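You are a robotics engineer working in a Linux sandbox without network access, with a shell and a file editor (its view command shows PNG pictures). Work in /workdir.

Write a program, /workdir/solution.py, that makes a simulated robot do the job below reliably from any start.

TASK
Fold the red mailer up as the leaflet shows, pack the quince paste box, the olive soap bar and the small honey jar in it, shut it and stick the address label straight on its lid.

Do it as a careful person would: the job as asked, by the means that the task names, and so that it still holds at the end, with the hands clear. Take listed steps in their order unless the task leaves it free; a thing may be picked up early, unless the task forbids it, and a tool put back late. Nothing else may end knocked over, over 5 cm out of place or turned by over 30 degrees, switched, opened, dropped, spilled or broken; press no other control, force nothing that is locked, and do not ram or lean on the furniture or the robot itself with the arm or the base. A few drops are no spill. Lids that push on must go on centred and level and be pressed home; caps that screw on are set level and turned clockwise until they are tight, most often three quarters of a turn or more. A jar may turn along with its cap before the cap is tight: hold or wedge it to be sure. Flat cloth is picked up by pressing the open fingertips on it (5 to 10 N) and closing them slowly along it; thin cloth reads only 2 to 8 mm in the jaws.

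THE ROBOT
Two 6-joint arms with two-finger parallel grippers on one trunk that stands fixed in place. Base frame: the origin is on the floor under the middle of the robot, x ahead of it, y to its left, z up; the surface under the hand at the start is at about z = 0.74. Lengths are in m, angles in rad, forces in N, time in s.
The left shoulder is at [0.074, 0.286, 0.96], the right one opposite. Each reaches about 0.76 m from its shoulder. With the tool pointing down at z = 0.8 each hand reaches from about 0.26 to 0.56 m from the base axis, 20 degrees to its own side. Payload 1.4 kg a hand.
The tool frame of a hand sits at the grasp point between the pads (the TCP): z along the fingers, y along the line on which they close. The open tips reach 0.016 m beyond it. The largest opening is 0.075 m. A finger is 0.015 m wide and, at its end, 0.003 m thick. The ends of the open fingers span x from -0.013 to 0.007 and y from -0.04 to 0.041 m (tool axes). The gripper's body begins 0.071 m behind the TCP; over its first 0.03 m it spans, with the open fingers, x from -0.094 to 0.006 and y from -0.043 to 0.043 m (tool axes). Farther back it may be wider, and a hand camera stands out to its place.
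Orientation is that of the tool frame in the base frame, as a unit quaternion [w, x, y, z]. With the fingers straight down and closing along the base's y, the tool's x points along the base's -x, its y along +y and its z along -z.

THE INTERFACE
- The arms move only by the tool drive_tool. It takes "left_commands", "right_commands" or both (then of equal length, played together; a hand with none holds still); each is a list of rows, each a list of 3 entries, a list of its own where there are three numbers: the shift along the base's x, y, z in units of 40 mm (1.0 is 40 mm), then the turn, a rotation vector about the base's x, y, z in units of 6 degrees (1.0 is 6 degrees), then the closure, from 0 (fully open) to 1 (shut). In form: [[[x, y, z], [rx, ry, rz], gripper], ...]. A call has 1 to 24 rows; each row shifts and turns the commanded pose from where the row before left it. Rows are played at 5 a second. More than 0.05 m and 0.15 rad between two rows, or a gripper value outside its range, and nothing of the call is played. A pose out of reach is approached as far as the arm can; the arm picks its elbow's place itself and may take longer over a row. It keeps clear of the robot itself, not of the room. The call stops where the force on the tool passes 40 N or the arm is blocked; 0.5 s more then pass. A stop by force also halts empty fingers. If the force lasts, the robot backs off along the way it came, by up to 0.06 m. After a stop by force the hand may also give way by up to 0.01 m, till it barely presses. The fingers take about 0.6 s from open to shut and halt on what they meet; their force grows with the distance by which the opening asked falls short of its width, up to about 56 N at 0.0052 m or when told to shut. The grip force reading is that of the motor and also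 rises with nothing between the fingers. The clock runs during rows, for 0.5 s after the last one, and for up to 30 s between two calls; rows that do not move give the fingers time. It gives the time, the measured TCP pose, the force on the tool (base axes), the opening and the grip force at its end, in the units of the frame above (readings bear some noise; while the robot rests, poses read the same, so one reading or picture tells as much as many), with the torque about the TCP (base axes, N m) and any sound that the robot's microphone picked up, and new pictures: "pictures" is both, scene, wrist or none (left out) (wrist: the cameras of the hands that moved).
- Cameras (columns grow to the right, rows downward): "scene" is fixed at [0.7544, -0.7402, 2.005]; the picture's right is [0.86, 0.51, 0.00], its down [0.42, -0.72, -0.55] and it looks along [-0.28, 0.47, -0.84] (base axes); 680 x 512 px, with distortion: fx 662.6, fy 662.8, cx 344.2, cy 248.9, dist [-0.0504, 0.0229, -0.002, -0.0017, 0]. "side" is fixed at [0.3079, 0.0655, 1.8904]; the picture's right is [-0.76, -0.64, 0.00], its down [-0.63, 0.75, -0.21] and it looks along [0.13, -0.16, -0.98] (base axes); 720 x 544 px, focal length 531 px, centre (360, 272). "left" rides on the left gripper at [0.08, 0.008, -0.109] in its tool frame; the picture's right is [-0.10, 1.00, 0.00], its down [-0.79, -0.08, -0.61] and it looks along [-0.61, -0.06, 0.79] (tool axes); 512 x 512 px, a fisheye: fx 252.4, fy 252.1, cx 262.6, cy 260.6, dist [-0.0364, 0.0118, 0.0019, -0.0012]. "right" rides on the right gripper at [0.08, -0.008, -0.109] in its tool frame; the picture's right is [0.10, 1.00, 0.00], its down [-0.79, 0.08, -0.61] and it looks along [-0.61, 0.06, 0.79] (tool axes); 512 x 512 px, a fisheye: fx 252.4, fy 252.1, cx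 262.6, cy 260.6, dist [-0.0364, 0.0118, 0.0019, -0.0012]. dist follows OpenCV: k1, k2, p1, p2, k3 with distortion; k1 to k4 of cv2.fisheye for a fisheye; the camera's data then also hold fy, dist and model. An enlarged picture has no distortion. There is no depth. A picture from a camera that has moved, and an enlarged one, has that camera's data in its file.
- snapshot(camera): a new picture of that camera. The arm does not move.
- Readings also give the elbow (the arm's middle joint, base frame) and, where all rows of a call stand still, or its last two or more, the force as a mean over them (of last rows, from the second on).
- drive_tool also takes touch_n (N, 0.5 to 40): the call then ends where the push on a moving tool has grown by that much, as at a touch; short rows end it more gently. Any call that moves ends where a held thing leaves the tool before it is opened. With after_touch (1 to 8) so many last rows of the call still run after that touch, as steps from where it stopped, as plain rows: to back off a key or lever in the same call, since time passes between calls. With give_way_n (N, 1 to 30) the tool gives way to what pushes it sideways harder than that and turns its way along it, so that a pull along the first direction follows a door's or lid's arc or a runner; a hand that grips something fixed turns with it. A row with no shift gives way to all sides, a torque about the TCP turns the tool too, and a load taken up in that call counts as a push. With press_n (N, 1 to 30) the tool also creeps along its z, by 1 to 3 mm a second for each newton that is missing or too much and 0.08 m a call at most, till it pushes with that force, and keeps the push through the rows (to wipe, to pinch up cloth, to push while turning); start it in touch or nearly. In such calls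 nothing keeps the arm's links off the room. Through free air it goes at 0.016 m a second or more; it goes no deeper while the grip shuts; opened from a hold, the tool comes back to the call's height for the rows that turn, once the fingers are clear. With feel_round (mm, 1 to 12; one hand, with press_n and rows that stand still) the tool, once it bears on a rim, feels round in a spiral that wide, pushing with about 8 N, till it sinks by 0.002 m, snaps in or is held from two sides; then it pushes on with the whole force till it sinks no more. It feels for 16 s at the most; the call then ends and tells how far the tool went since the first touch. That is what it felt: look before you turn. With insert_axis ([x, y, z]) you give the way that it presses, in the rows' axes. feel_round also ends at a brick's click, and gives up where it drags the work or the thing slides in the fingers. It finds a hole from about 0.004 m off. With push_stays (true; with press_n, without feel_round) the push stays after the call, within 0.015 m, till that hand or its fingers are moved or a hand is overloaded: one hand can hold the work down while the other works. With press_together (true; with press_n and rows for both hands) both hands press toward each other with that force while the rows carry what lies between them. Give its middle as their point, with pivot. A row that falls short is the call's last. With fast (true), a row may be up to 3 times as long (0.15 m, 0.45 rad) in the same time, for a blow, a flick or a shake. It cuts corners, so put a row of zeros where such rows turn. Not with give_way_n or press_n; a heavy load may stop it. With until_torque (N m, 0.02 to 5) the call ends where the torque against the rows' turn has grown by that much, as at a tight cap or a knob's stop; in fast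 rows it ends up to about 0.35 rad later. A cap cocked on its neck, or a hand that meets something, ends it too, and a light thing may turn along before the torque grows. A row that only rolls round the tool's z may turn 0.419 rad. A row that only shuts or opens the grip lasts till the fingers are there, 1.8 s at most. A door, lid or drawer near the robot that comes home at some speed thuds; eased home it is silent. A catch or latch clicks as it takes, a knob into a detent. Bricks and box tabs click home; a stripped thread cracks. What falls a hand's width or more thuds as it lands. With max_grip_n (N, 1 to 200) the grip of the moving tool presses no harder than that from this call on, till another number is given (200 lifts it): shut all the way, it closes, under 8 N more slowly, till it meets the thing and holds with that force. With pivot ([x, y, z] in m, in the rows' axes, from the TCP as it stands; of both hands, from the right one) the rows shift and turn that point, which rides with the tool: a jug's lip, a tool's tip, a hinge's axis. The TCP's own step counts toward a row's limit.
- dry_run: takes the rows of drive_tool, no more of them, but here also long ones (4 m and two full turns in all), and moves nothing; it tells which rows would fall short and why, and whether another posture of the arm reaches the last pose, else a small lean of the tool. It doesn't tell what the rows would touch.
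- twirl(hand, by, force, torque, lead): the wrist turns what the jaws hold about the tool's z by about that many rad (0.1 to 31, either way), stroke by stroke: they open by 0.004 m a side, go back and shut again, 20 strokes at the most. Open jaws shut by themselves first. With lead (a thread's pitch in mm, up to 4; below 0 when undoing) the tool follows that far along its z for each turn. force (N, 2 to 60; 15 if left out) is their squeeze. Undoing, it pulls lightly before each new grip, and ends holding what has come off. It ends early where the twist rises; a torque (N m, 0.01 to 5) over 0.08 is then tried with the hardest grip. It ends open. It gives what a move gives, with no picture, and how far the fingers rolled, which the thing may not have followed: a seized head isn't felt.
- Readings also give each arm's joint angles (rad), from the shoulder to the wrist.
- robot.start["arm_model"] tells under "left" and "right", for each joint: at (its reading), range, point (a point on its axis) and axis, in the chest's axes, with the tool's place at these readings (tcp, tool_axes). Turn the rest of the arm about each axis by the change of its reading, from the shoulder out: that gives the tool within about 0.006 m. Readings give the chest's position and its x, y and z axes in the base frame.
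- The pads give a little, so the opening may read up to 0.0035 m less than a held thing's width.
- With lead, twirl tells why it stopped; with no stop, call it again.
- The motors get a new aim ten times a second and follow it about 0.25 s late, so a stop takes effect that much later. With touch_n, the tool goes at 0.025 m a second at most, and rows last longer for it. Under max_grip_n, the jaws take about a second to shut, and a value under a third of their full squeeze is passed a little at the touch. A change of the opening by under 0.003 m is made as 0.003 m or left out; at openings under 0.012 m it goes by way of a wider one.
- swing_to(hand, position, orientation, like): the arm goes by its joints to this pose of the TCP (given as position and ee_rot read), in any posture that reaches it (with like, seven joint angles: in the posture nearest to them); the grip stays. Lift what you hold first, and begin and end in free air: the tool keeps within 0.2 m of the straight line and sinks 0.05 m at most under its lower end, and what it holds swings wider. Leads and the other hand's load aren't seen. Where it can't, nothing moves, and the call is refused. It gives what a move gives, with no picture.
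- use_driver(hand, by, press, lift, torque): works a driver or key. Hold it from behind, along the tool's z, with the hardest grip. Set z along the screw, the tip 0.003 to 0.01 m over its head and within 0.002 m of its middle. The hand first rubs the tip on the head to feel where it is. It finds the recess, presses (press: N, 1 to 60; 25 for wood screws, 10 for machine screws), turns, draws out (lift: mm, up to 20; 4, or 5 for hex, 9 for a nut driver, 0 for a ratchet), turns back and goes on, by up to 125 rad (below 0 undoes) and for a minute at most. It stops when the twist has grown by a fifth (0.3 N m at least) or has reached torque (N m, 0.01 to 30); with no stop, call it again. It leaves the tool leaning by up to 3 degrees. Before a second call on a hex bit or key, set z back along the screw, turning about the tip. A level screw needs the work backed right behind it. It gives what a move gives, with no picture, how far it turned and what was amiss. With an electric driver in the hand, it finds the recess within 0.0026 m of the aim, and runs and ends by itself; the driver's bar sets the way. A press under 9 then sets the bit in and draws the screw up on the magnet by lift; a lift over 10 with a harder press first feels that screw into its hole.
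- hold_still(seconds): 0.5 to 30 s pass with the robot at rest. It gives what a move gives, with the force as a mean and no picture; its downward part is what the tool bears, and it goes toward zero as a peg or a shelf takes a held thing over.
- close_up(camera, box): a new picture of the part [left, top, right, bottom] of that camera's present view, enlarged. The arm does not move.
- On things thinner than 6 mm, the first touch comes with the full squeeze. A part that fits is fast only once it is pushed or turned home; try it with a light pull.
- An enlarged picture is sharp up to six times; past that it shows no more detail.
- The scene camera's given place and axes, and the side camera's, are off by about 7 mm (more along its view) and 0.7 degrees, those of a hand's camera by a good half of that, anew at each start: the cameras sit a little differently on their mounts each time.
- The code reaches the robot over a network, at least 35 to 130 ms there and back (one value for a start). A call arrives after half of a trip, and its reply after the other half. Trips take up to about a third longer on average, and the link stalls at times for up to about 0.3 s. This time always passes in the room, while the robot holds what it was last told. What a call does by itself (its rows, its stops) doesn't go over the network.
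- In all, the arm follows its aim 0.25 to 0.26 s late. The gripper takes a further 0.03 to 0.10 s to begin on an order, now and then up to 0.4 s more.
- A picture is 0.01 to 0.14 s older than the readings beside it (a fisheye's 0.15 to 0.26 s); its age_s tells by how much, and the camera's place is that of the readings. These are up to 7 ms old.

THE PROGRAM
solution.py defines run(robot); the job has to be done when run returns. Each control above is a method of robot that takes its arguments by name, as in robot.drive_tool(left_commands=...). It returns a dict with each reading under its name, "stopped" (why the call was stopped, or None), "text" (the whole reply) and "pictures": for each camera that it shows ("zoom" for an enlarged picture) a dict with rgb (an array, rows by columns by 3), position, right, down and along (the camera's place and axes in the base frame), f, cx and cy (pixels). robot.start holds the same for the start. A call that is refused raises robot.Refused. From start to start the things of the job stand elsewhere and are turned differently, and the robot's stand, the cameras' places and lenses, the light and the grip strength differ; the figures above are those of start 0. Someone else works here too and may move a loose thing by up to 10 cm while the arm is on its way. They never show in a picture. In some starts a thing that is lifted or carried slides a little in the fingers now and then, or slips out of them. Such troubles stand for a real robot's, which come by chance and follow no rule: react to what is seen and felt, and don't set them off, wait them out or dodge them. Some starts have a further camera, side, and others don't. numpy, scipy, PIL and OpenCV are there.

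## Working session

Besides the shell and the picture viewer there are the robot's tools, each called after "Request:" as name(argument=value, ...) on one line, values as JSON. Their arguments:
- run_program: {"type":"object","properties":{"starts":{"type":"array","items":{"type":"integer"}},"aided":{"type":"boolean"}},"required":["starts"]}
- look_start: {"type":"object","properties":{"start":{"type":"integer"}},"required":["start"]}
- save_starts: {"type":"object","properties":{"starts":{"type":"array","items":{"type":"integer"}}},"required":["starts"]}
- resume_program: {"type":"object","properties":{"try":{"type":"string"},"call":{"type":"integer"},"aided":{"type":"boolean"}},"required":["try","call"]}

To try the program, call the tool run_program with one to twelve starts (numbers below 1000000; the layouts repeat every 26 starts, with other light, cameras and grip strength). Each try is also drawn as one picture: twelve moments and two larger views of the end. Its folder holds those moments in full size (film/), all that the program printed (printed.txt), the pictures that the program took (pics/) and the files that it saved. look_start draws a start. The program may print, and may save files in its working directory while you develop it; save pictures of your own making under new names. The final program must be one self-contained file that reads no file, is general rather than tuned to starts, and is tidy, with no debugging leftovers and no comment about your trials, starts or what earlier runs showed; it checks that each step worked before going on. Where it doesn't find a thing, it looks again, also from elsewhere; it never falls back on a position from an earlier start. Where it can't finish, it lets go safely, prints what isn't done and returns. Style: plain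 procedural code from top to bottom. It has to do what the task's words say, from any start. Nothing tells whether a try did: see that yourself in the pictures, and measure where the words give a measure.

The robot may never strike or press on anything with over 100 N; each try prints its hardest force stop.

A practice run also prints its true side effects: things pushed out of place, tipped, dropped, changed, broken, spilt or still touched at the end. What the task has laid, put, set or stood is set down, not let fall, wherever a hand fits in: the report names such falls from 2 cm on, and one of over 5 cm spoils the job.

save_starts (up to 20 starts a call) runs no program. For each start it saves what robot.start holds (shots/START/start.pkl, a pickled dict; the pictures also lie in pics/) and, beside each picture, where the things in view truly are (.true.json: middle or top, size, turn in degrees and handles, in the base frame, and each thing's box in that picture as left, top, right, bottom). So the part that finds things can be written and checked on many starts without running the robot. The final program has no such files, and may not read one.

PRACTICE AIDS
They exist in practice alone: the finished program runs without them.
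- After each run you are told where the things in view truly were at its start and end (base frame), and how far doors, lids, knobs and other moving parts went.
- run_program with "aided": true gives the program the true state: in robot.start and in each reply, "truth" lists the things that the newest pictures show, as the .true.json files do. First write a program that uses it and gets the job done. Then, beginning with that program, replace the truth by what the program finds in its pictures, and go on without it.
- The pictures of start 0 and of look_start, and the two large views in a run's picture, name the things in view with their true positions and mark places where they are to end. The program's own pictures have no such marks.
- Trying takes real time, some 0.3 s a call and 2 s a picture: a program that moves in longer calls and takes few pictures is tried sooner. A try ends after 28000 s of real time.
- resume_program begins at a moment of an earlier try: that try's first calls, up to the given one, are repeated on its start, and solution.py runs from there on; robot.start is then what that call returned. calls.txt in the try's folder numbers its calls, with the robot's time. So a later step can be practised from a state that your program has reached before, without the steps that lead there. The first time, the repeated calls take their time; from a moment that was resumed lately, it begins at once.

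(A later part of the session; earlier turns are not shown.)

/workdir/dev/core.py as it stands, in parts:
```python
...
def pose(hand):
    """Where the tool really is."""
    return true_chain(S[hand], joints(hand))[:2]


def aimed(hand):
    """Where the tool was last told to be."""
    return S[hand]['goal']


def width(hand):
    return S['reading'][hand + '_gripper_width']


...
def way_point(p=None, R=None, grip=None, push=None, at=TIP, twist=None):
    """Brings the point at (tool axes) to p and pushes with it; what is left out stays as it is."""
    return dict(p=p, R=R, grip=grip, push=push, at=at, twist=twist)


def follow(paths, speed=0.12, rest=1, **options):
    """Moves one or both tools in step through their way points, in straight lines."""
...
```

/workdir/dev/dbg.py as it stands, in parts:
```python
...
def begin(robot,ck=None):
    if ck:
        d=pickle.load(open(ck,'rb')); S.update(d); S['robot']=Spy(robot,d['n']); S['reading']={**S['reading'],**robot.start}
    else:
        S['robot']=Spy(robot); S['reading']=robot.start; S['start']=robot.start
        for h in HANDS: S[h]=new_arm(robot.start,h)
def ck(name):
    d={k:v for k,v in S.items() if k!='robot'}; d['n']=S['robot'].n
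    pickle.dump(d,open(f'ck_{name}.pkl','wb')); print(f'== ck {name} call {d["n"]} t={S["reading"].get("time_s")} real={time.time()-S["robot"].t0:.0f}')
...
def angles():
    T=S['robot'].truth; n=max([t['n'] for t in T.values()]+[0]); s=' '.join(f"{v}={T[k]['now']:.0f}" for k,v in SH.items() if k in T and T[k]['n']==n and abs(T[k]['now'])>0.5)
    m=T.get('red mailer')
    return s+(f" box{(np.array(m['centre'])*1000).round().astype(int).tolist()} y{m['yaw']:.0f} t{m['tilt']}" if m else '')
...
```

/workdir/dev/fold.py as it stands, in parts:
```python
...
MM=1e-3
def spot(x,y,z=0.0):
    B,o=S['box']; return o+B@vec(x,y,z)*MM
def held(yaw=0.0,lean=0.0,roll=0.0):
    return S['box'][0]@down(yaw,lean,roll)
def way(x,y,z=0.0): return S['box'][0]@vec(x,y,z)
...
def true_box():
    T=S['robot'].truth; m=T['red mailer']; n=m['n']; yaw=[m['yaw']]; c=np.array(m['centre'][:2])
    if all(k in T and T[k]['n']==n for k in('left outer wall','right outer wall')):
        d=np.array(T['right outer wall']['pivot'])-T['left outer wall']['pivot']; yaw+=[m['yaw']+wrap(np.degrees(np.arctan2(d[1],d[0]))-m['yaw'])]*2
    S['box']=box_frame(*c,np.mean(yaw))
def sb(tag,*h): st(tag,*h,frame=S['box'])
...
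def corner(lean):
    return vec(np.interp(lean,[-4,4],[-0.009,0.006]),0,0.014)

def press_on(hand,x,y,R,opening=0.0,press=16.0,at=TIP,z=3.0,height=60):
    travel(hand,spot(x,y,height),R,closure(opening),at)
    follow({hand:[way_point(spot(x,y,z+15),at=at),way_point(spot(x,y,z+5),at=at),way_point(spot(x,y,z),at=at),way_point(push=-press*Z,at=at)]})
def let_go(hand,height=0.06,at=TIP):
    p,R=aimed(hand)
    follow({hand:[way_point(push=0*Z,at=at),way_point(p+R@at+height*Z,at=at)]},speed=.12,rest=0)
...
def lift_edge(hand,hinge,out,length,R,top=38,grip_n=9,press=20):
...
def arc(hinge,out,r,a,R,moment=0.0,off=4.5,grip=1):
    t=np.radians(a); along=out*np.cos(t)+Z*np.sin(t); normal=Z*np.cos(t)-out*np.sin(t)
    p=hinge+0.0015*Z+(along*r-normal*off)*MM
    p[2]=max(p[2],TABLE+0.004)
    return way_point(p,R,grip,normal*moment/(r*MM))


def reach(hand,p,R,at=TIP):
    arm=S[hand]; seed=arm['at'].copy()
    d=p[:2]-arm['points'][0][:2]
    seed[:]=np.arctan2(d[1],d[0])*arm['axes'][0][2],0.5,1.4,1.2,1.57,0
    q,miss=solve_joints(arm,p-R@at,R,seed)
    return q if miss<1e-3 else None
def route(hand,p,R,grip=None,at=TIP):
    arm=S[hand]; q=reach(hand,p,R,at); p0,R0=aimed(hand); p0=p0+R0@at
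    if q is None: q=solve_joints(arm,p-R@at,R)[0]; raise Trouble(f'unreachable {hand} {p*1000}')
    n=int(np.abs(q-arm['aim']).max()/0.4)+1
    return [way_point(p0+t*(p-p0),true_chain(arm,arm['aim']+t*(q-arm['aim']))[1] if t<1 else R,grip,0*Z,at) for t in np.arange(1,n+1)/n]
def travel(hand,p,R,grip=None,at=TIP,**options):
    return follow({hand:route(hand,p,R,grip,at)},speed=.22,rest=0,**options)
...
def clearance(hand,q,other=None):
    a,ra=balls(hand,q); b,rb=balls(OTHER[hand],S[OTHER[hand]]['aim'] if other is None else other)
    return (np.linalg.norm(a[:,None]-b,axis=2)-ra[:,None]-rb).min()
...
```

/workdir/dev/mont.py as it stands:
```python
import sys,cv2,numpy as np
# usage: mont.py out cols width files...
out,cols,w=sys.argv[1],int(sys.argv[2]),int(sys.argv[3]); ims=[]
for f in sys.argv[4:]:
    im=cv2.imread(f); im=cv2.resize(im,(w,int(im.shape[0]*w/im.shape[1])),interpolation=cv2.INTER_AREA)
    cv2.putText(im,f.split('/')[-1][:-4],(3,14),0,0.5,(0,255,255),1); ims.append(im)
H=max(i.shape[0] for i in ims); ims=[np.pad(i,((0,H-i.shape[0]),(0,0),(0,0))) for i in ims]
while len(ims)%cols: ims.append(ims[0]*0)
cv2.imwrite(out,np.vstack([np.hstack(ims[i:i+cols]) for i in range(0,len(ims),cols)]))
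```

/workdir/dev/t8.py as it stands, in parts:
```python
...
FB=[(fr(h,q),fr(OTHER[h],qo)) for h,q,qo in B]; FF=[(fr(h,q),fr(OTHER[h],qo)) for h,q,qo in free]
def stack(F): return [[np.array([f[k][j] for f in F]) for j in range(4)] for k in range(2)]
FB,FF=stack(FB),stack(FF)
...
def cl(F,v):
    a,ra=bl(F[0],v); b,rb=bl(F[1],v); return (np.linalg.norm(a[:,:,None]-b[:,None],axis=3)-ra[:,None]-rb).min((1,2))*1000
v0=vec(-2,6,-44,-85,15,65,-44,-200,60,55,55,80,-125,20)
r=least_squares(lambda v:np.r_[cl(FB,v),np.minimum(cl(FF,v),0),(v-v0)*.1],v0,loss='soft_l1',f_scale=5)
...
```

View /workdir/runs/027_start6/film.png

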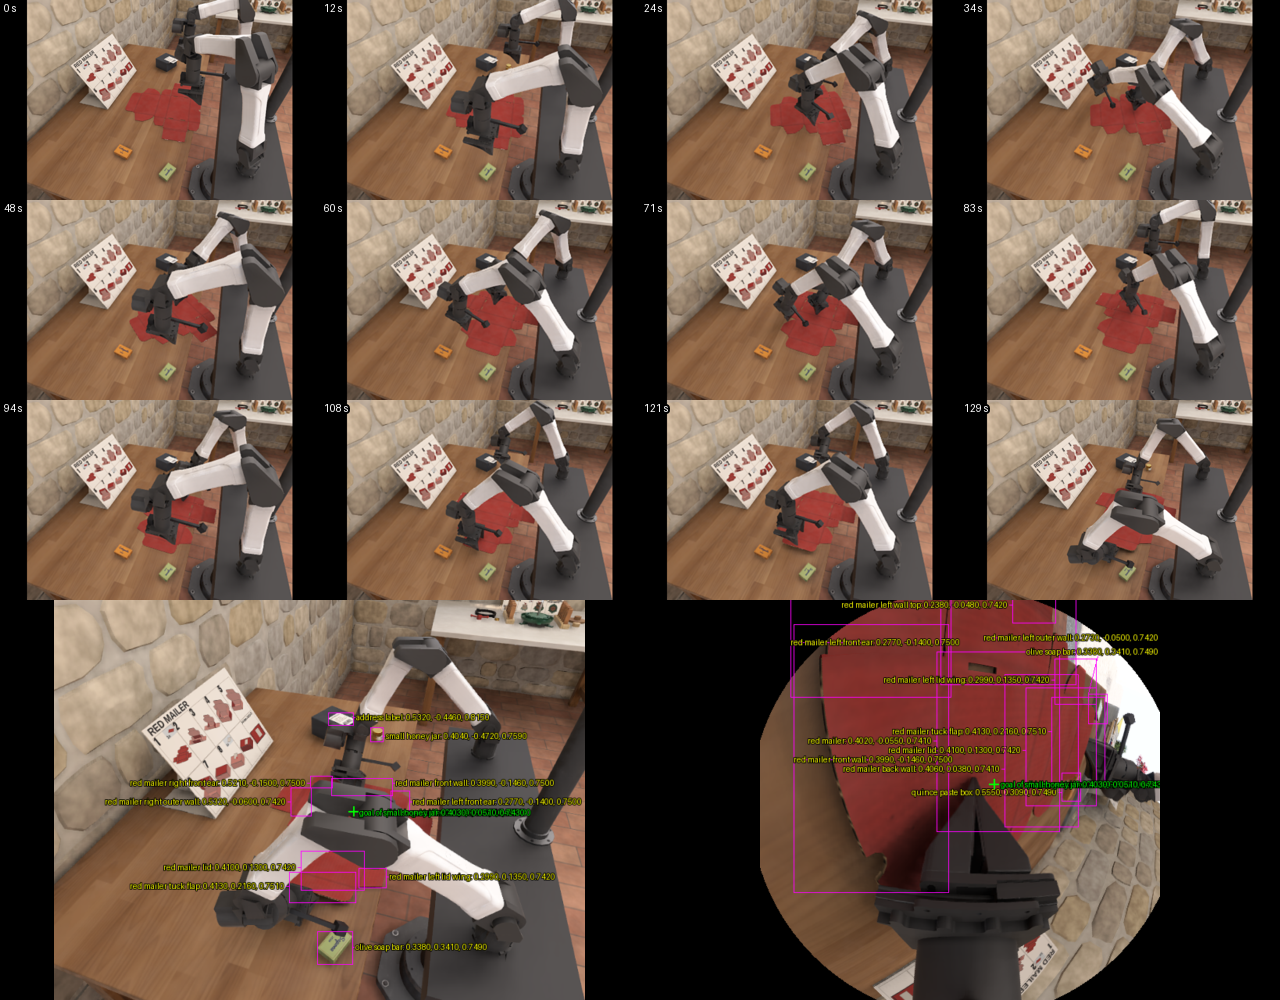

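```bash
cd /workdir; cat > solution.py <<'E'
import sys
sys.path.insert(0,'/workdir/dev')
from fold import *
@main
def run(robot):
    begin(robot,'/workdir/runs/027_start6/ck_b.pkl'); true_box()
    press_on('right',0,-35,held(0,0,45),z=5); sb('hold','right')
    h,u=spot(0,61.5),way(0,1)
    P=lambda r,a,roll,m=0: arc(h,u,r,a,held(0,0,-roll),m)
    follow({'left':[way_point(spot(0,315,50),held(0,0,-45),1),P(250,3,45)]},speed=.15,rest=0)
    follow({'left':[P(248,0,45),P(230,0,45)]},speed=.05); sb('under','left')
    follow({'left':[P(228,7,48),P(220,16,52),P(200,28,55,.1),P(170,45,60,.15)]},speed=.12); sb('45','left')
    follow({'left':[P(130,65,60,.2),P(100,85,50,.25)]},speed=.12); sb('85','left')
    follow({'left':[P(90,100,42,.25),P(90,115,35,.3),P(90,135,20,.3)]},speed=.12,pictures='scene'); sb('135','left','right')
    S['robot'].hold_still(seconds=5)
    follow({'left':[P(90,115,35),P(90,90,45),P(90,60,60),P(120,40,60)]},speed=.15,pictures='scene'); sb('rel','left')
    let_go('right',.1); true_box()
    ck('c')
E
```

```text
(no output)
```

Request:
resume_program(try="027_start6", call=57, aided=true)

```text
start 6: the program ran to its end; ended at 146 s after 10 calls; force stops 0; side effects: none; picture: runs/028_start6/film.png
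truly, at the start (base frame, m): red mailer middle [0.38, -0.051, 0.741], turned -84.0 degrees; quince paste box middle [0.555, 0.309, 0.749], turned 170.0 degrees; red mailer inside top [0.384, -0.051, 0.743], turned -84.0 degrees; olive soap bar middle [0.338, 0.341, 0.749], turned 68.0 degrees; small honey jar middle [0.404, -0.472, 0.759], turned -104.0 degrees; address label middle [0.532, -0.446, 0.815], turned -114.0 degrees; red mailer left front ear middle [0.276, 0.062, 0.741], turned to -0.0 degrees (shut 90.0, open 0.0); red mailer right inner wall middle [0.4, -0.249, 0.741], turned to 0.0 degrees (shut 90.0, open 0.0); red mailer right wall top middle [0.397, -0.215, 0.741], turned to 0.0 degrees (shut 90.0, open 0.0); red mailer right outer wall middle [0.393, -0.18, 0.741], turned to 0.0 degrees (shut 90.0, open 0.0); red mailer right front ear middle [0.301, -0.182, 0.741], turned to -0.0 degrees (shut 90.0, open 0.0); red mailer left outer wall middle [0.367, 0.078, 0.741], turned to 0.0 degrees (shut 90.0, open 0.0); red mailer left wall top middle [0.363, 0.113, 0.741], turned to 0.0 degrees (shut 90.0, open 0.0); red mailer left inner wall middle [0.36, 0.147, 0.741], turned to 0.0 degrees (shut 90.0, open 0.0); red mailer front wall middle [0.288, -0.06, 0.741], turned to 0.0 degrees (shut 90.0, open 0.0); red mailer right back ear middle [0.484, -0.163, 0.741], turned to 0.0 degrees (shut 90.0, open 0.0)
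truly, at the end (base frame, m): red mailer middle [0.402, -0.054, 0.741], turned -2.0 degrees; quince paste box middle [0.555, 0.309, 0.749], turned 170.0 degrees; red mailer inside top [0.403, -0.05, 0.743], turned -2.0 degrees; olive soap bar middle [0.338, 0.341, 0.749], turned 68.0 degrees; small honey jar middle [0.404, -0.472, 0.759], turned -104.0 degrees; address label middle [0.532, -0.446, 0.815], turned -114.0 degrees; red mailer lid middle [0.406, 0.035, 0.861], turned to 4.4 degrees (shut 90.0, open 0.0); red mailer back wall middle [0.405, 0.016, 0.772], turned to 75.0 degrees (shut 90.0, open 0.0); red mailer front wall middle [0.399, -0.145, 0.75], turned to 15.9 degrees (shut 90.0, open 0.0); red mailer left lid wing middle [0.296, 0.04, 0.862], turned to 0.1 degrees (shut 90.0, open 0.0); red mailer right lid wing middle [0.516, 0.031, 0.862], turned to 0.1 degrees (shut 90.0, open 0.0); red mailer tuck flap middle [0.406, 0.042, 0.948], turned to 17.9 degrees (shut 90.0, open 0.0); red mailer left back ear middle [0.283, 0.02, 0.771], turned to -0.2 degrees (shut 90.0, open 0.0); red mailer right back ear middle [0.527, 0.011, 0.771], turned to -0.2 degrees (shut 90.0, open 0.0); red mailer left front ear middle [0.276, -0.139, 0.75], turned to 0.0 degrees (shut 90.0, open 0.0); red mailer right front ear middle [0.521, -0.149, 0.75], turned to 0.0 degrees (shut 90.0, open 0.0)
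truly, parts that move: red mailer left front ear turns from 90 (shut) to 0 (open) degrees: -0 at the start, -0 to -0 on the way, 0 at the end; red mailer right inner wall turns from 90 (shut) to 0 (open) degrees: 0 at the start, 0 to 0 on the way, 0 at the end; red mailer right wall top turns from 90 (shut) to 0 (open) degrees: 0 at the start, 0 to 0 on the way, 0 at the end; red mailer right outer wall turns from 90 (shut) to 0 (open) degrees: 0 at the start, 0 to 0.1 on the way, 0 at the end; red mailer right front ear turns from 90 (shut) to 0 (open) degrees: -0 at the start, -0 to -0 on the way, 0 at the end; red mailer left outer wall turns from 90 (shut) to 0 (open) degrees: 0 at the start, 0 to 0 on the way, -0 at the end; red mailer left wall top turns from 90 (shut) to 0 (open) degrees: 0 at the start, 0 to 0 on the way, -0 at the end; red mailer left inner wall turns from 90 (shut) to 0 (open) degrees: 0 at the start, 0 to 0 on the way, 0 at the end
[59] hold: r [ -6.4 -35.5 0.7] e[-6.1 -0.3 -4. ] r[-1.2 1.1 0.1] F[-2.1 -0.9 21.2] w0.0 F=16 tk=14 box[402, -54, 741] y-2 t0 
[61] under: l [ -0.1 297.3 4.5] e[-0.1 5.7 0.5] r[0.3 0.3 0.4] F[ 6.6 5.3 -2.7] w0.0 F=16 tk=14 box[402, -54, 741] y-2 t0 
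[62] 45: l [ -2.2 187.1 112.8] e[-2.1 2. -5.4] r[ 1.6 0.3 -0.4] F[ 7.1 4.5 -3.2] w0.0 F=16 B=32 lid=16 tk=18 box[402, -54, 741] y-2 t0 
[63] 85: l [ -0.1 70.1 104.1] e[-0. -4.5 3.2] r[-0.8 -0. -0.5] F[-7.8 4.2 1.9] w0.0 F=16 B=83 lb=1 lid=9 tk=18 box[402, -54, 741] y-2 t0 
[64] 135: l [ 1.2 -7.5 72.5] e[ 1.1 -8.1 4. ] r[-1.6 -0.8 -0.6] F[-8.2 7.4 2.2] w0.0 r [ -7.4 -34.8 0.3] e[-7.1 0.3 -4.6] r[-0.6 1.6 0.1] F[-1.9 0. 19.3] w0.0 F=16 B=134 lid=6 tk=19 box[402, -54, 741] y-2 t0 
[66] rel: l [ 2. 157.4 74.5] e[ 2. 1. -0.6] r[0.4 0.2 0.2] F[-7.7 -1.1 3. ] w0.0 F=16 B=75 lid=4 tk=18 box[402, -54, 741] y-2 t0 
== ck c call 67 t=146.3 real=39
```

```bash
cd /workdir; cat > solution.py <<'E'
import sys
sys.path.insert(0,'/workdir/dev')
from fold import *
@main
def run(robot):
    begin(robot,'/workdir/runs/026_start6/ck_a.pkl'); true_box()
    lift_edge('left',spot(0,244.3),way(0,1),.0557,held(0)); true_box()
    press_on('right',0,-35,held(0,0,45),z=5); sb('hold','right')
    h,u=spot(0,61.5),way(0,1)
    P=lambda r,a,roll,m=0: arc(h,u,r,a,held(0,0,-roll),m)
    follow({'left':[way_point(spot(0,315,50),held(0,0,-45),1),P(250,3,45)]},speed=.15,rest=0)
    follow({'left':[P(248,0,45),P(230,0,45)]},speed=.05,rest=0)
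    follow({'left':[P(228,7,48),P(220,16,52),P(200,28,55,.1),P(170,45,60,.15),P(130,65,60,.2),P(100,85,50,.25),P(90,100,42,.25),P(85,115,35,.3)]},speed=.12); sb('115','left')
    follow({'left':[P(80,135,25,.3),P(75,150,20,.35)],'right':[way_point(R=held(0,0,57))]},speed=.12); sb('150','left','right')
    S['robot'].hold_still(seconds=5)
    follow({'left':[P(85,115,35),P(90,90,45),P(90,70,55),P(130,55,55)]},speed=.15,rest=0); sb('rel','left')
    let_go('right',.03); true_box()
    travel('right',spot(0,-110,70),held(0,0,20),1)
    lift_edge('right',spot(-30,-61.5),way(0,-1),.063,held(0,15)); true_box()
    ck('c')
    follow({'left':route('left',spot(-190,100,160),held(0,15),1)+[way_point(spot(-190,10,120)),way_point(spot(-25,10,100))]},speed=.2,rest=0); sb('in','left')
    press_on('left',-25,15,held(0,15),at=corner(15)); sb('hold','left')
    h,u=spot(-25,-61.5),way(0,-1)
    P=lambda r,a,roll,m=0: arc(h,u,r,a,held(0,0,roll),m)
    follow({'right':[way_point(spot(-25,-140,50),held(0,0,45),1),P(75,10,45)]},speed=.15,rest=0)
    follow({'right':[P(73,0,45),P(54,0,45)]},speed=.05,rest=0); sb('under','right')
    follow({'right':[P(53,20,48,.1),P(52,40,50,.2),P(52,65,50,.3),P(52,90,50,.4)]},speed=.1); sb('90','right','left')
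    follow({'right':[P(52,110,45,.4),P(52,130,45,.4),P(52,150,45,.4)]},speed=.1,pictures='scene'); sb('150','right','left')
    S['robot'].hold_still(seconds=5)
    follow({'right':[P(52,120,45),P(52,90,45),P(60,60,45),P(100,60,45)]},speed=.15,rest=0); sb('rel','right')
    let_go('left',.1); true_box(); sb('end')
    ck('d')
E
```

```text
(no output)
```

Request:
resume_program(try="026_start6", call=39, aided=true)

```text
start 6: the program ran to its end; ended at 149 s after 30 calls; force stops 0; side effects: none; picture: runs/029_start6/film.png
truly, at the start (base frame, m): red mailer middle [0.38, -0.051, 0.741], turned -84.0 degrees; quince paste box middle [0.555, 0.309, 0.749], turned 170.0 degrees; red mailer inside top [0.384, -0.051, 0.743], turned -84.0 degrees; olive soap bar middle [0.338, 0.341, 0.749], turned 68.0 degrees; small honey jar middle [0.404, -0.472, 0.759], turned -104.0 degrees; address label middle [0.532, -0.446, 0.815], turned -114.0 degrees; red mailer left front ear middle [0.276, 0.062, 0.741], turned to -0.0 degrees (shut 90.0, open 0.0); red mailer right inner wall middle [0.4, -0.249, 0.741], turned to 0.0 degrees (shut 90.0, open 0.0); red mailer right wall top middle [0.397, -0.215, 0.741], turned to 0.0 degrees (shut 90.0, open 0.0); red mailer right outer wall middle [0.393, -0.18, 0.741], turned to 0.0 degrees (shut 90.0, open 0.0); red mailer right front ear middle [0.301, -0.182, 0.741], turned to -0.0 degrees (shut 90.0, open 0.0); red mailer left outer wall middle [0.367, 0.078, 0.741], turned to 0.0 degrees (shut 90.0, open 0.0); red mailer left wall top middle [0.363, 0.113, 0.741], turned to 0.0 degrees (shut 90.0, open 0.0); red mailer left inner wall middle [0.36, 0.147, 0.741], turned to 0.0 degrees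 (shut 90.0, open 0.0); red mailer front wall middle [0.288, -0.06, 0.741], turned to 0.0 degrees (shut 90.0, open 0.0); red mailer right back ear middle [0.484, -0.163, 0.741], turned to 0.0 degrees (shut 90.0, open 0.0)
truly, at the end (base frame, m): red mailer middle [0.401, -0.054, 0.741], turned -2.0 degrees; quince paste box middle [0.555, 0.309, 0.749], turned 170.0 degrees; red mailer inside top [0.402, -0.05, 0.743], turned -2.0 degrees; olive soap bar middle [0.338, 0.341, 0.749], turned 68.0 degrees; small honey jar middle [0.404, -0.472, 0.759], turned -104.0 degrees; address label middle [0.532, -0.446, 0.815], turned -114.0 degrees; red mailer left lid wing middle [0.294, 0.03, 0.864], turned to 0.2 degrees (shut 90.0, open 0.0); red mailer front wall middle [0.399, -0.146, 0.75], turned to 15.7 degrees (shut 90.0, open 0.0); red mailer left back ear middle [0.281, 0.018, 0.771], turned to -4.5 degrees (shut 90.0, open 0.0); red mailer left front ear middle [0.276, -0.141, 0.75], turned to 0.0 degrees (shut 90.0, open 0.0); red mailer left outer wall middle [0.271, -0.05, 0.742], turned to 0.0 degrees (shut 90.0, open 0.0); red mailer left wall top middle [0.237, -0.049, 0.742], turned to -0.0 degrees (shut 90.0, open 0.0); red mailer left inner wall middle [0.202, -0.048, 0.742], turned to 0.0 degrees (shut 90.0, open 0.0); red mailer lid middle [0.404, 0.027, 0.863], turned to 2.7 degrees (shut 90.0, open 0.0); red mailer back wall middle [0.403, 0.013, 0.773], turned to 79.4 degrees (shut 90.0, open 0.0); red mailer right front ear middle [0.521, -0.149, 0.75], turned to 0.0 degrees (shut 90.0, open 0.0)
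truly, parts that move: red mailer left front ear turns from 90 (shut) to 0 (open) degrees: -0 at the start, -0 to -0 on the way, 0 at the end; red mailer right inner wall turns from 90 (shut) to 0 (open) degrees: 0 at the start, 0 to 0 on the way, 0 at the end; red mailer right wall top turns from 90 (shut) to 0 (open) degrees: 0 at the start, 0 to 0 on the way, 0 at the end; red mailer right outer wall turns from 90 (shut) to 0 (open) degrees: 0 at the start, 0 to 0 on the way, 0 at the end; red mailer right front ear turns from 90 (shut) to 0 (open) degrees: -0 at the start, -0 to -0 on the way, 0 at the end; red mailer left outer wall turns from 90 (shut) to 0 (open) degrees: 0 at the start, 0 to 0 on the way, 0 at the end; red mailer left wall top turns from 90 (shut) to 0 (open) degrees: 0 at the start, 0 to 0 on the way, -0 at the end; red mailer left inner wall turns from 90 (shut) to 0 (open) degrees: 0 at the start, 0 to 0 on the way, 0 at the end
] r[ 0.2 0.1 -0.3] F[ 7.7 -2.1 -2.8] w65.9 lb=1 box[402, -53, 742] y-2 t0 
[45] pressed: l [ 0.3 273.3 1.4] e[-0.2 1.1 -0.2] r[ 0.4 -0.1 -0.2] F[ 1.9 0.9 23.5] w65.9 lb=1 box[402, -53, 742] y-2 t0 
[46] shut: l [ 1. 270.7 1.7] e[ 0.5 1.1 -0. ] r[0.1 0.1 0.1] F[-3. 2. 24.] w59.2 lb=1 box[402, -52, 742] y-2 t0 
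[47] rolled: l [ 2. 260.7 19.6] e[ 1.5 -2.1 -2.9] r[-0.8 -0.3 0.2] F[-3.1 1.6 26.8] w53.1 lb=1 tk=40 box[402, -54, 742] y-2 t0 
[48] released: l [ 0.3 274. 59.9] e[-0.1 4. -3.1] r[1.2 0.5 0.7] F[ 8.7 -2. -1.1] w74.9 lb=1 tk=15 box[402, -54, 742] y-2 t0 
[50] hold: r [ -6.5 -38.9 -0.2] e[-6.3 -3.7 -5. ] r[-1.2 1.4 -0.4] F[-2.3 -1.5 20.2] w0.0 tk=15 box[402, -54, 741] y-2 t0 
[53] 115: l [ 2.4 18.5 88.2] e[ 2.3 -10.6 7.3] r[-2.6 -1. -0.7] F[-6.6 4.7 2.7] w0.0 B=116 lid=8 tk=17 box[402, -54, 741] y-2 t0 
[54] 150: l [ 2. -14.4 58.1] e[ 1.9 -12.4 14.8] r[-3.7 -0.6 -0.6] F[-8.2 8. 7.5] w0.0 r [ -6.9 -38. -0.8] e[-6.7 -2.9 -5.6] r[-0.5 2.1 -0.5] F[ 0.4 -0.7 18.1] w0.0 B=140 rb=-10 lid=13 tk=13 box[402, -54, 741] y-2 t0 
[56] rel: l [ 6.2 140. 102.2] e[ 6. 0.1 -3.1] r[ 0.5 -0.3 0.8] F[-1.4 -1.1 -4.1] w0.0 B=81 lid=3 tk=12 box[402, -54, 741] y-2 t0 
[63] over: r [-23. -93.9 10.6] e[-0.6 -0.8 -0.9] r[-0.3 0.3 0.1] F[-6.4 -1.9 2.2] w73.0 B=81 lid=3 tk=12 box[402, -54, 741] y-2 t0 
[64] pressed: r [-28. -98.2 1.3] e[-5.4 -4.8 -2.2] r[-1.2 1.2 0.2] F[-1.3 0.7 24.6] w73.0 B=81 lid=3 tk=12 box[402, -54, 742] y-2 t0 
[65] shut: r [-25.6 -94.4 2.4] e[-3.1 -3.7 -1.1] r[-0.9 1.3 0.3] F[-3.6 -3.8 23.5] w64.3 B=81 lid=3 tk=12 box[402, -55, 742] y-2 t0 
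[66] rolled: r [-24.7 -80.8 21.9] e[-2.1 0.9 -4.4] r[ 0.8 1.1 -0.8] F[-3.1 -5.5 21.6] w62.1 F=42 B=69 lid=2 tk=12 box[402, -55, 741] y-2 t0 
[67] released: r [-24.2 -94.5 63.5] e[-1.8 -3.7 -1.5] r[-1.4 0.3 -0.3] F[ 5.5 4.1 -0.7] w74.9 F=16 B=68 rb=-4 lid=2 tk=12 box[402, -55, 741] y-2 t0 
== ck c call 67 t=144.4 real=74
  !! call 68 left hand out of reach, approached as far as the arm can: row 16 (row 16: the arm would meet the other arm; short by 0.007 m and 0.0 rad)
  File "solution.py", line 21, in run
    follow({'left':route('left',spot(-190,100,160),held(0,15),1)+[way_point(spot(-190,10,120)),way_point(spot(-25,10,100))]},speed=.2,rest=0); sb('in','left')
    ~~~~~~^^^^^^^^^^^^^^^^^^^^^^^^^^^^^^^^^^^^^^^^^^^^^^^^^^^^^^^^^^^^^^^^^^^^^^^^^^^^^^^^^^^^^^^^^^^^^^^^^^^^^^^^^^^^^^^^^^^^^^^^^^^^^^^^^^^
  File "/workdir/dev/core.py", line 256, in follow
    return send(orders, grips, **options)
 Balked('the arm was held up')
```

```bash
cd /workdir; ls runs/029_start6/film; tail -12 runs/029_start6/calls.txt | tr '\n' ';'; python3 dev/mont.py pics/m.png 3 520 $(ls runs/029_start6/film/* | tail -3)
```

```text
00_84s.png
01_90s.png
02_97s.png
03_103s.png
04_110s.png
05_115s.png
06_115s.png
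07_123s.png
08_129s.png
09_137s.png
10_144s.png
11_149s.png
58 129.2 s drive_tool;59 130.6 s drive_tool;60 132.0 s drive_tool;61 133.2 s drive_tool;62 134.2 s drive_tool;63 135.1 s drive_tool;64 136.9 s drive_tool;65 138.3 s drive_tool;66 141.0 s drive_tool;67 144.4 s drive_tool;68 148.3 s drive_tool;69 149.1 s swing_to;
```

View /workdir/pics/m.png

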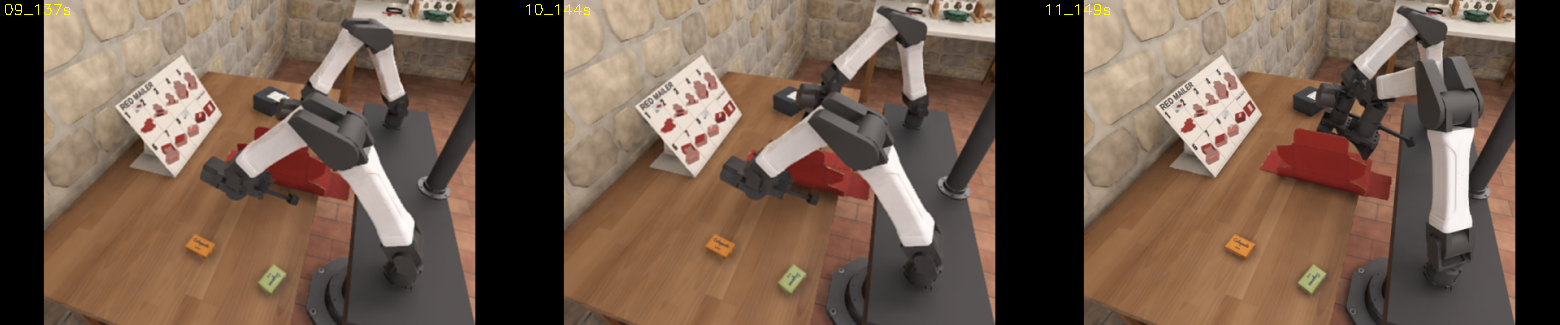

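```bash
cd /workdir; python3 - <<'E'
s=open('solution.py').read()
s=s.replace("""'/workdir/runs/026_start6/ck_a.pkl'); true_box()
    lift_edge('left',spot(0,244.3),way(0,1),.0557,held(0)); true_box()
""","""'/workdir/runs/027_start6/ck_b.pkl'); true_box()
""").replace("""    travel('right',spot(0,-110,70),held(0,0,20),1)
    lift_edge('right',spot(-30,-61.5),way(0,-1),.063,held(0,15)); true_box()
""","""    travel('right',spot(-25,-140,50),held(0,0,45),1)
""").replace("hold_still(seconds=5)","hold_still(seconds=15)",1)
open('solution.py','w').write(s)
E
```

```text
(no output)
```

Request:
resume_program(try="027_start6", call=57, aided=true)

```text
start 6: the program ran to its end; ended at 170 s after 18 calls; force stops 0; side effects: fp box is still touched; fp box front is still touched; picture: runs/030_start6/film.png
truly, at the start (base frame, m): red mailer middle [0.38, -0.051, 0.741], turned -84.0 degrees; quince paste box middle [0.555, 0.309, 0.749], turned 170.0 degrees; red mailer inside top [0.384, -0.051, 0.743], turned -84.0 degrees; olive soap bar middle [0.338, 0.341, 0.749], turned 68.0 degrees; small honey jar middle [0.404, -0.472, 0.759], turned -104.0 degrees; address label middle [0.532, -0.446, 0.815], turned -114.0 degrees; red mailer left front ear middle [0.276, 0.062, 0.741], turned to -0.0 degrees (shut 90.0, open 0.0); red mailer right inner wall middle [0.4, -0.249, 0.741], turned to 0.0 degrees (shut 90.0, open 0.0); red mailer right wall top middle [0.397, -0.215, 0.741], turned to 0.0 degrees (shut 90.0, open 0.0); red mailer right outer wall middle [0.393, -0.18, 0.741], turned to 0.0 degrees (shut 90.0, open 0.0); red mailer right front ear middle [0.301, -0.182, 0.741], turned to -0.0 degrees (shut 90.0, open 0.0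); red mailer left outer wall middle [0.367, 0.078, 0.741], turned to 0.0 degrees (shut 90.0, open 0.0); red mailer left wall top middle [0.363, 0.113, 0.741], turned to 0.0 degrees (shut 90.0, open 0.0); red mailer left inner wall middle [0.36, 0.147, 0.741], turned to 0.0 degrees (shut 90.0, open 0.0); red mailer front wall middle [0.288, -0.06, 0.741], turned to 0.0 degrees (shut 90.0, open 0.0); red mailer right back ear middle [0.484, -0.163, 0.741], turned to 0.0 degrees (shut 90.0, open 0.0)
truly, at the end (base frame, m): red mailer middle [0.402, -0.054, 0.741], turned -2.0 degrees; quince paste box middle [0.555, 0.309, 0.749], turned 170.0 degrees; red mailer inside top [0.403, -0.05, 0.743], turned -2.0 degrees; olive soap bar middle [0.338, 0.341, 0.749], turned 68.0 degrees; small honey jar middle [0.404, -0.472, 0.759], turned -104.0 degrees; address label middle [0.532, -0.446, 0.815], turned -114.0 degrees; red mailer front wall middle [0.4, -0.107, 0.772], turned to 105.8 degrees (shut 90.0, open 0.0); red mailer back wall middle [0.406, 0.038, 0.751], turned to 16.9 degrees (shut 90.0, open 0.0); red mailer left front ear middle [0.278, -0.102, 0.771], turned to 0.0 degrees (shut 90.0, open 0.0); red mailer left outer wall middle [0.272, -0.049, 0.742], turned to 0.1 degrees (shut 90.0, open 0.0); red mailer lid middle [0.407, 0.056, 0.819], turned to 84.6 degrees (shut 90.0, open 0.0); red mailer left back ear middle [0.284, 0.041, 0.751], turned to 1.0 degrees (shut 90.0, open 0.0); red mailer left lid wing middle [0.296, 0.061, 0.82], turned to -1.2 degrees (shut 90.0, open 0.0); red mailer left wall top middle [0.238, -0.047, 0.742], turned to -0.0 degrees (shut 90.0, open 0.0); red mailer right outer wall middle [0.532, -0.059, 0.742], turned to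 0.1 degrees (shut 90.0, open 0.0); red mailer right front ear middle [0.522, -0.112, 0.771], turned to 0.0 degrees (shut 90.0, open 0.0)
truly, parts that move: red mailer left front ear turns from 90 (shut) to 0 (open) degrees: -0 at the start, -0 to -0 on the way, 0 at the end; red mailer right inner wall turns from 90 (shut) to 0 (open) degrees: 0 at the start, 0 to 0 on the way, 0 at the end; red mailer right wall top turns from 90 (shut) to 0 (open) degrees: 0 at the start, 0 to 0 on the way, 0 at the end; red mailer right outer wall turns from 90 (shut) to 0 (open) degrees: 0 at the start, 0 to 0.1 on the way, 0.1 at the end; red mailer right front ear turns from 90 (shut) to 0 (open) degrees: -0 at the start, -0 to -0 on the way, 0 at the end; red mailer left outer wall turns from 90 (shut) to 0 (open) degrees: 0 at the start, 0 to 0.1 on the way, 0.1 at the end; red mailer left wall top turns from 90 (shut) to 0 (open) degrees: 0 at the start, 0 to 0 on the way, -0 at the end; red mailer left inner wall turns from 90 (shut) to 0 (open) degrees: 0 at the start, 0 to 0 on the way, 0 at the end
[59] hold: r [ -6.9 -36.4 0.7] e[-6.6 -1.2 -4. ] r[-1.3 1.4 -0. ] F[-1.1 -1.9 20.7] w0.0 F=16 tk=14 box[402, -54, 741] y-2 t0 
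[62] 115: l [ 0.1 20.2 84.5] e[ 0.1 -9.1 3.8] r[-1.8 -0.6 -0.9] F[-8.3 5.8 1.7] w0.0 F=16 B=16 lid=133 tk=18 box[402, -54, 741] y-2 t0 
[63] 150: l [-0.4 -8.6 53.7] e[-0.3 -7. 10.7] r[-2. 0.1 -0.5] F[-7.7 8.5 7.2] w0.0 r [ -7.6 -35.7 -1.2] e[-7.4 -0.7 -6.2] r[-0.1 1.9 -0.1] F[ 0.9 0. 18.3] w0.0 F=9 B=37 lid=138 lw=-3 rw=-3 tk=14 box[402, -54, 741] y-2 t0 
[65] rel: l [ 4. 140.6 101.4] e[ 3.8 0.8 -3.9] r[ 0.5 -0.1 1. ] F[-0.7 -0.6 -5.2] w0.0 F=9 B=17 lid=85 lw=-1 rw=-1 tk=13 box[402, -54, 741] y-2 t0 
== ck c call 67 t=155.8 real=51
[68] in: l [-23.7 7.6 99.8] e[ 1.2 -2.3 -0.3] r[-0.7 -0.3 0.8] F[-7.2 7.4 -1.2] w0.0 F=12 B=17 lb=1 lid=85 lw=-1 rw=-1 tk=13 box[402, -54, 741] y-2 t0 
[70] hold: l [-23.9 17.6 4.7] e[-6.4 2.4 -0.3] r[ 0.7 1.3 -0.4] F[ 0.8 -0.9 20.8] w0.0 F=12 B=17 lb=1 lid=85 lw=-1 tk=13 box[402, -54, 741] y-2 t0 
[72] under: r [ -27.7 -120. 1. ] e[-2.7 -4.3 -2.8] r[-0.8 0.8 -0.3] F[ 4. -4.6 -2.1] w0.0 F=13 B=17 lb=1 lid=85 lw=-1 box[402, -54, 741] y-2 t0 
[73] 90: r [-28. -60.7 50.5] e[-2.8 5.2 -3. ] r[0.2 0.5 0.6] F[ 7.8 -6. -5.2] w0.0 l [-23.9 17.6 4.7] e[-6.4 2.4 -0.3] r[ 0.7 1.3 -0.4] F[ 1.6 -1.5 21.7] w0.0 F=95 B=17 lb=1 lid=85 lw=-1 box[402, -54, 741] y-2 t0 
  !! call 74 right hand out of reach, approached as far as the arm can: row 2 (row 2: the arm would meet the other arm; short by 0.009 m and 0.052 rad)
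  File "solution.py", line 26, in run
    follow({'right':[P(52,110,45,.4),P(52,130,45,.4),P(52,150,45,.4)]},speed=.1,pictures='scene'); sb('150','right','left')
    ~~~~~~^^^^^^^^^^^^^^^^^^^^^^^^^^^^^^^^^^^^^^^^^^^^^^^^^^^^^^^^^^^^^^^^^^^^^^^^^^^^^^^^^^^^^^^
  File "/workdir/dev/core.py", line 256, in follow
    return send(orders, grips, **options)
 Balked('the arm was held up')
```

```bash
cd /workdir; cp solution.py dev/exp_walls2.py; cat >> dev/fold.py <<'E'
def brief(tag,hand):
    B,o=S['box']; print(tag,(B.T@(tip(hand)-o)*1000).round().astype(int),'e',(B.T@(pose(hand)[0]-aimed(hand)[0])*1000).round().astype(int),'w%.0f'%(width(hand)*1000),angles().replace(' lb=1',''))
E
cat > solution.py <<'E'
import sys
sys.path.insert(0,'/workdir/dev')
from fold import *
@main
def run(robot):
    begin(robot,'/workdir/runs/027_start6/ck_b.pkl'); true_box()
    press_on('right',0,-35,held(0,0,45),z=5)
    h,u=spot(0,61.5),way(0,1)
    P=lambda r,a,roll,m=0: arc(h,u,r,a,held(0,0,-roll),m)
    follow({'left':[way_point(spot(0,315,50),held(0,0,-45),1),P(250,3,45)]},speed=.15,rest=0)
    follow({'left':[P(248,0,45),P(230,0,45)]},speed=.05,rest=0); brief(0,'left')
    for x in [(228,7,48),(220,16,52),(210,22,53,.05),(200,28,55,.1),(190,34,57,.12),(180,40,58,.13),(170,45,60,.15),(157,52,60,.17),(143,58,60,.2),(130,65,60,.2),(100,70,60,.2),(75,72,60,.2),(55,75,60,.2)]:
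        follow({'left':[P(*x)]},speed=.12,rest=0); brief(x[:2],'left')
E
```

```text
(no output)
```

Request:
resume_program(try="027_start6", call=57, aided=true)

```text
start 6: the program ran to its end; ended at 140 s after 17 calls; force stops 0; side effects: fp box is still touched; fp box lid is still touched; picture: runs/031_start6/film.png
truly, at the start (base frame, m): red mailer middle [0.38, -0.051, 0.741], turned -84.0 degrees; quince paste box middle [0.555, 0.309, 0.749], turned 170.0 degrees; red mailer inside top [0.384, -0.051, 0.743], turned -84.0 degrees; olive soap bar middle [0.338, 0.341, 0.749], turned 68.0 degrees; small honey jar middle [0.404, -0.472, 0.759], turned -104.0 degrees; address label middle [0.532, -0.446, 0.815], turned -114.0 degrees; red mailer left front ear middle [0.276, 0.062, 0.741], turned to -0.0 degrees (shut 90.0, open 0.0); red mailer right inner wall middle [0.4, -0.249, 0.741], turned to 0.0 degrees (shut 90.0, open 0.0); red mailer right wall top middle [0.397, -0.215, 0.741], turned to 0.0 degrees (shut 90.0, open 0.0); red mailer right outer wall middle [0.393, -0.18, 0.741], turned to 0.0 degrees (shut 90.0, open 0.0); red mailer right front ear middle [0.301, -0.182, 0.741], turned to -0.0 degrees (shut 90.0, open 0.0); red mailer left outer wall middle [0.367, 0.078, 0.741], turned to 0.0 degrees (shut 90.0, open 0.0); red mailer left wall top middle [0.363, 0.113, 0.741], turned to 0.0 degrees (shut 90.0, open 0.0); red mailer left inner wall middle [0.36, 0.147, 0.741], turned to 0.0 degrees (shut 90.0, open 0.0); red mailer front wall middle [0.288, -0.06, 0.741], turned to 0.0 degrees (shut 90.0, open 0.0); red mailer right back ear middle [0.484, -0.163, 0.741], turned to 0.0 degrees (shut 90.0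, open 0.0)
truly, at the end (base frame, m): red mailer middle [0.402, -0.054, 0.741], turned -2.0 degrees; quince paste box middle [0.555, 0.309, 0.749], turned 170.0 degrees; red mailer inside top [0.402, -0.05, 0.743], turned -2.0 degrees; olive soap bar middle [0.338, 0.341, 0.749], turned 68.0 degrees; small honey jar middle [0.404, -0.472, 0.759], turned -104.0 degrees; address label middle [0.532, -0.446, 0.815], turned -114.0 degrees; red mailer lid middle [0.405, 0.023, 0.799], turned to 121.8 degrees (shut 90.0, open 0.0); red mailer front wall middle [0.399, -0.145, 0.75], turned to 15.9 degrees (shut 90.0, open 0.0); red mailer back wall middle [0.406, 0.038, 0.751], turned to 16.7 degrees (shut 90.0, open 0.0); red mailer tuck flap middle [0.403, -0.047, 0.85], turned to 17.9 degrees (shut 90.0, open 0.0); red mailer left lid wing middle [0.295, 0.027, 0.8], turned to 0.1 degrees (shut 90.0, open 0.0); red mailer right lid wing middle [0.516, 0.018, 0.8], turned to 0.1 degrees (shut 90.0, open 0.0); red mailer left front ear middle [0.276, -0.139, 0.75], turned to 0.0 degrees (shut 90.0, open 0.0); red mailer left outer wall middle [0.272, -0.049, 0.742], turned to 0.0 degrees (shut 90.0, open 0.0); red mailer left back ear middle [0.284, 0.041, 0.751], turned to 1.0 degrees (shut 90.0, open 0.0); red mailer right back ear middle [0.528, 0.032, 0.75], turned to 0.1 degrees (shut 90.0, open 0.0)
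truly, parts that move: red mailer left front ear turns from 90 (shut) to 0 (open) degrees: -0 at the start, -0 to -0 on the way, 0 at the end; red mailer right inner wall turns from 90 (shut) to 0 (open) degrees: 0 at the start, 0 to 0 on the way, 0 at the end; red mailer right wall top turns from 90 (shut) to 0 (open) degrees: 0 at the start, 0 to 0 on the way, 0 at the end; red mailer right outer wall turns from 90 (shut) to 0 (open) degrees: 0 at the start, 0 to 0 on the way, 0 at the end; red mailer right front ear turns from 90 (shut) to 0 (open) degrees: -0 at the start, -0 to -0 on the way, 0 at the end; red mailer left outer wall turns from 90 (shut) to 0 (open) degrees: 0 at the start, 0 to 0 on the way, 0 at the end; red mailer left wall top turns from 90 (shut) to 0 (open) degrees: 0 at the start, 0 to 0 on the way, -0 at the end; red mailer left inner wall turns from 90 (shut) to 0 (open) degrees: 0 at the start, 0 to 0 on the way, 0 at the end
0 [  0 297   5] e [0 5 1] w0 F=16 tk=14 box[402, -54, 741] y-2 t0
(228, 7) [  1 293  16] e [ 1  5 -8] w0 F=16 B=1 lid=1 tk=16 box[402, -54, 741] y-2 t0
(220, 16) [  1 284  52] e [ 1  9 -6] w0 F=16 B=5 lid=6 tk=22 box[402, -54, 741] y-2 t0
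(210, 22) [ -2 266  70] e [-2  8 -6] w0 F=16 B=8 lid=9 tk=26 box[402, -54, 741] y-2 t0
(200, 28) [ -2 248  83] e [-2  8 -8] w0 F=16 B=13 lid=12 tk=25 box[402, -54, 741] y-2 t0
(190, 34) [ -1 229  95] e [-1  7 -9] w0 F=16 B=20 lid=13 tk=20 box[402, -54, 741] y-2 t0
(180, 40) [  0 210 107] e [ 0  7 -6] w0 F=16 B=26 lid=15 tk=18 box[402, -54, 741] y-2 t0
(170, 45) [  0 195 123] e [ 0 10  4] w0 F=16 B=28 lid=22 tk=18 box[402, -54, 741] y-2 t0
(157, 52) [ -1 163 134] e [-1  1 11] w0 F=16 B=18 lid=52 tk=18 box[402, -54, 741] y-2 t0
(143, 58) [ -2 139 131] e [-2 -2 10] w0 F=16 B=19 lid=63 tk=18 box[402, -54, 741] y-2 t0
(130, 65) [ -2 120 123] e [-1 -1  6] w0 F=16 B=25 lid=66 tk=18 box[402, -54, 741] y-2 t0
(100, 70) [ -2 101  97] e [-2  1  3] w0 F=16 B=27 lid=80 tk=18 box[402, -54, 741] y-2 t0
(75, 72) [ 0 87 81] e [ 0 -1  9] w0 F=16 B=22 lid=100 tk=18 box[402, -54, 741] y-2 t0
(55, 75) [ 0 76 65] e [ 0 -3 11] w0 F=16 B=17 lid=122 tk=18 box[402, -54, 741] y-2 t0
```

```bash
cd /workdir; cat > dev/t9.py <<'E'
import sys; sys.path.insert(0,'dev')
from fold import *
S.update(pickle.load(open('runs/030_start6/ck_c.pkl','rb')))
h,u=spot(-25,-61.5),way(0,-1)
for hx,hy,yaw,lean,roll in [(-25,15,0,15,0),(-25,20,0,0,0),(-25,20,0,0,-10),(-25,20,0,30,0),(-45,20,0,30,-10),(-25,20,-20,20,0),(-25,20,-40,20,0),(-25,20,0,20,-15)]:
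    qh=reach('left',spot(hx,hy,-20),held(yaw,lean,roll),corner(lean)); out=[]
    for rl,ln in((45,0),(55,0),(55,15),(55,-15),(65,0)):
        c=[]
        for a in(90,105,160):
            w=arc(h,u,52,a,held(0,ln,rl)); q=reach('right',w['p'],w['R']); c.append(np.nan if q is None else clearance('right',q,qh)*1000)
        out.append(np.round(c))
    print((hx,hy,yaw,lean,roll),*out)
E
python3 dev/t9.py
```

```text
(-25, 15, 0, 15, 0) [52. 39. 14.] [55. 43. 15.] [55. 43. 16.] [54. 42. 14.] [56. 44. 16.]
(-25, 20, 0, 0, 0) [56. 43. 19.] [63. 51. 21.] [64. 52. 22.] [58. 45. 20.] [64. 52. 22.]
(-25, 20, 0, 0, -10) [78. 66. 29.] [79. 67. 30.] [80. 67. 30.] [78. 66. 29.] [80. 68. 30.]
(-25, 20, 0, 30, 0) [57. 45. 16.] [58. 46. 17.] [58. 46. 17.] [58. 46. 17.] [59. 47. 18.]
(-45, 20, 0, 30, -10) [78. 66. 30.] [79. 67. 31.] [79. 66. 30.] [80. 67. 31.] [80. 68. 32.]
(-25, 20, -20, 20, 0) [53. 41. 13.] [55. 42. 15.] [55. 43. 15.] [54. 42. 14.] [56. 44. 16.]
(-25, 20, -40, 20, 0) [50. 38. 10.] [51. 39. 11.] [51. 39. 12.] [51. 39. 11.] [52. 40. 12.]
(-25, 20, 0, 20, -15) [84. 70. 32.] [85. 71. 33.] [85. 71. 33.] [84. 71. 32.] [85. 72. 34.]
```

```bash
cd /workdir; python3 - <<'E'
src=open('dev/t8.py').read().split("v0=vec(-2,6")[0].replace("print(","(")
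exec(src)
def bl0(f,v):
    p,R,pts,ax=f; v=v*MM
    P=[pts[:,3],pts[:,4],pts[:,5],p+R@vec(-.044,0,-.09),p+R@vec(-.025,0,-.04),pts[:,2]]+[pts[:,3]+t*(pts[:,2]-pts[:,3]) for t in(.2,.4,.6,.8)]
    return np.stack(P,1),np.r_[v[:6],[v[6]]*4]
bl=bl0; v0=vec(62,47,53,37,21,45,30); c=cl(FB,v0)
for i in np.argsort(-c)[:12]:
    a=[x[i] for x in FB[0]]; b=[x[i] for x in FB[1]]
    print(round(c[i]),B[i][0][0],'tipB in A',(a[1].T@(b[0]-a[0])*1000).round(),'bodyB in A',(a[1].T@(b[2][5]-a[0])*1000).round(),'tipA in B',(b[1].T@(a[0]-b[0])*1000).round(),'bodyA in B',(b[1].T@(a[2][5]-b[0])*1000).round())
def bl(f,v):
    P,r=bl0(f,v[:7]); p,R,pts,ax=f; w=v[7:].reshape(-1,4)*MM; E=[p+R@(x[:3]*[1,s,1]) for x in w for s in(1,-1)]
    return np.concatenate([P,np.stack(E,1)],1),np.r_[r,np.repeat(w[:,3],2)]
rng=np.random.default_rng(0); res=[]
for k in range(14):
    v1=np.r_[v0,np.ravel([[rng.uniform(-110,60),rng.uniform(0,80),rng.uniform(-160,0),20] for _ in range(2)])]
    r=least_squares(lambda v:np.r_[cl(FB,v),np.minimum(cl(FF,v),0),(v-v1)*.05],v1,loss='soft_l1',f_scale=8,max_nfev=25); res.append((r.cost,r.x))
for c,x in sorted(res,key=lambda t:t[0])[:3]: print(round(c),x.round(),np.percentile(cl(FB,x),[0,5,25,50,75,95,100]))
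E
```

```text
77 r tipB in A [165. -22. 107.] bodyB in A [142.  32. -19.] tipA in B [-154.   87.  -87.] bodyA in B [-245.   68. -190.]
65 l tipB in A [200.   3.  -2.] bodyB in A [ 156.    2. -133.] tipA in B [-200.   -1.    2.] bodyA in B [-244.    1. -129.]
61 r tipB in A [-152.  100.  172.] bodyB in A [-166.   82.   36.] tipA in B [-229.  -15. -100.] bodyA in B [-238.  -15. -238.]
52 r tipB in A [ 10.  67. 143.] bodyB in A [-21. 125.  22.] tipA in B [-140.  -45.  -59.] bodyA in B [-235.  -45. -159.]
52 r tipB in A [-16. 102. 117.] bodyB in A [-58. 140.  -8.] tipA in B [-135.  -72.  -33.] bodyA in B [-213.  -79. -147.]
52 l tipB in A [ 67. -93.  76.] bodyB in A [ 90. -88. -60.] tipA in B [-83. 101. -43.] bodyA in B [-183.  107. -138.]
49 l tipB in A [  58. -148.  103.] bodyB in A [  79. -121.  -31.] tipA in B [-107. -127.  -91.] bodyA in B [ -95. -170. -221.]
49 r tipB in A [ 24.  77. 169.] bodyB in A [-37. 110.  49.] tipA in B [-144.  -68.  -97.] bodyA in B [-215.  -92. -213.]
49 r tipB in A [121.  86. 131.] bodyB in A [91. 92. -4.] tipA in B [-170.    5. -101.] bodyA in B [-228.   11. -226.]
48 l tipB in A [123. -89. 106.] bodyB in A [  81. -108.  -24.] tipA in B [-157.   58.  -79.] bodyA in B [-210.   74. -206.]
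46 l tipB in A [-198.   14.  -61.] bodyB in A [-218.   47. -194.] tipA in B [-119.  105.  135.] bodyA in B [-124.  116.   -3.]
37 l tipB in A [  78. -130.   86.] bodyB in A [  -8. -136.  -22.] tipA in B [-161.   26.  -62.] bodyA in B [-197.   73. -187.]
5635 [ 62.  46.  48.  20.  14.  45.  27. -64.  67. -38.   6.  79.  29. -84.  -1.] [-18.9 -13.3  -4.2   0.3   5.4  17.   48.4]
5694 [  63.   46.   44.   19.   15.   45.   25.  -64.   70.  -42.    6.   68.   93. -140.  -16.] [-21.6 -13.5  -4.4   0.3   4.5  17.8  67.6]
5878 [ 61.  47.  46.  10.   8.  45.  31.  56.  52. -29.   9. -62.  54. -39.  12.] [-26.7 -12.9  -5.1   0.4   5.9  17.1  60.4]
```

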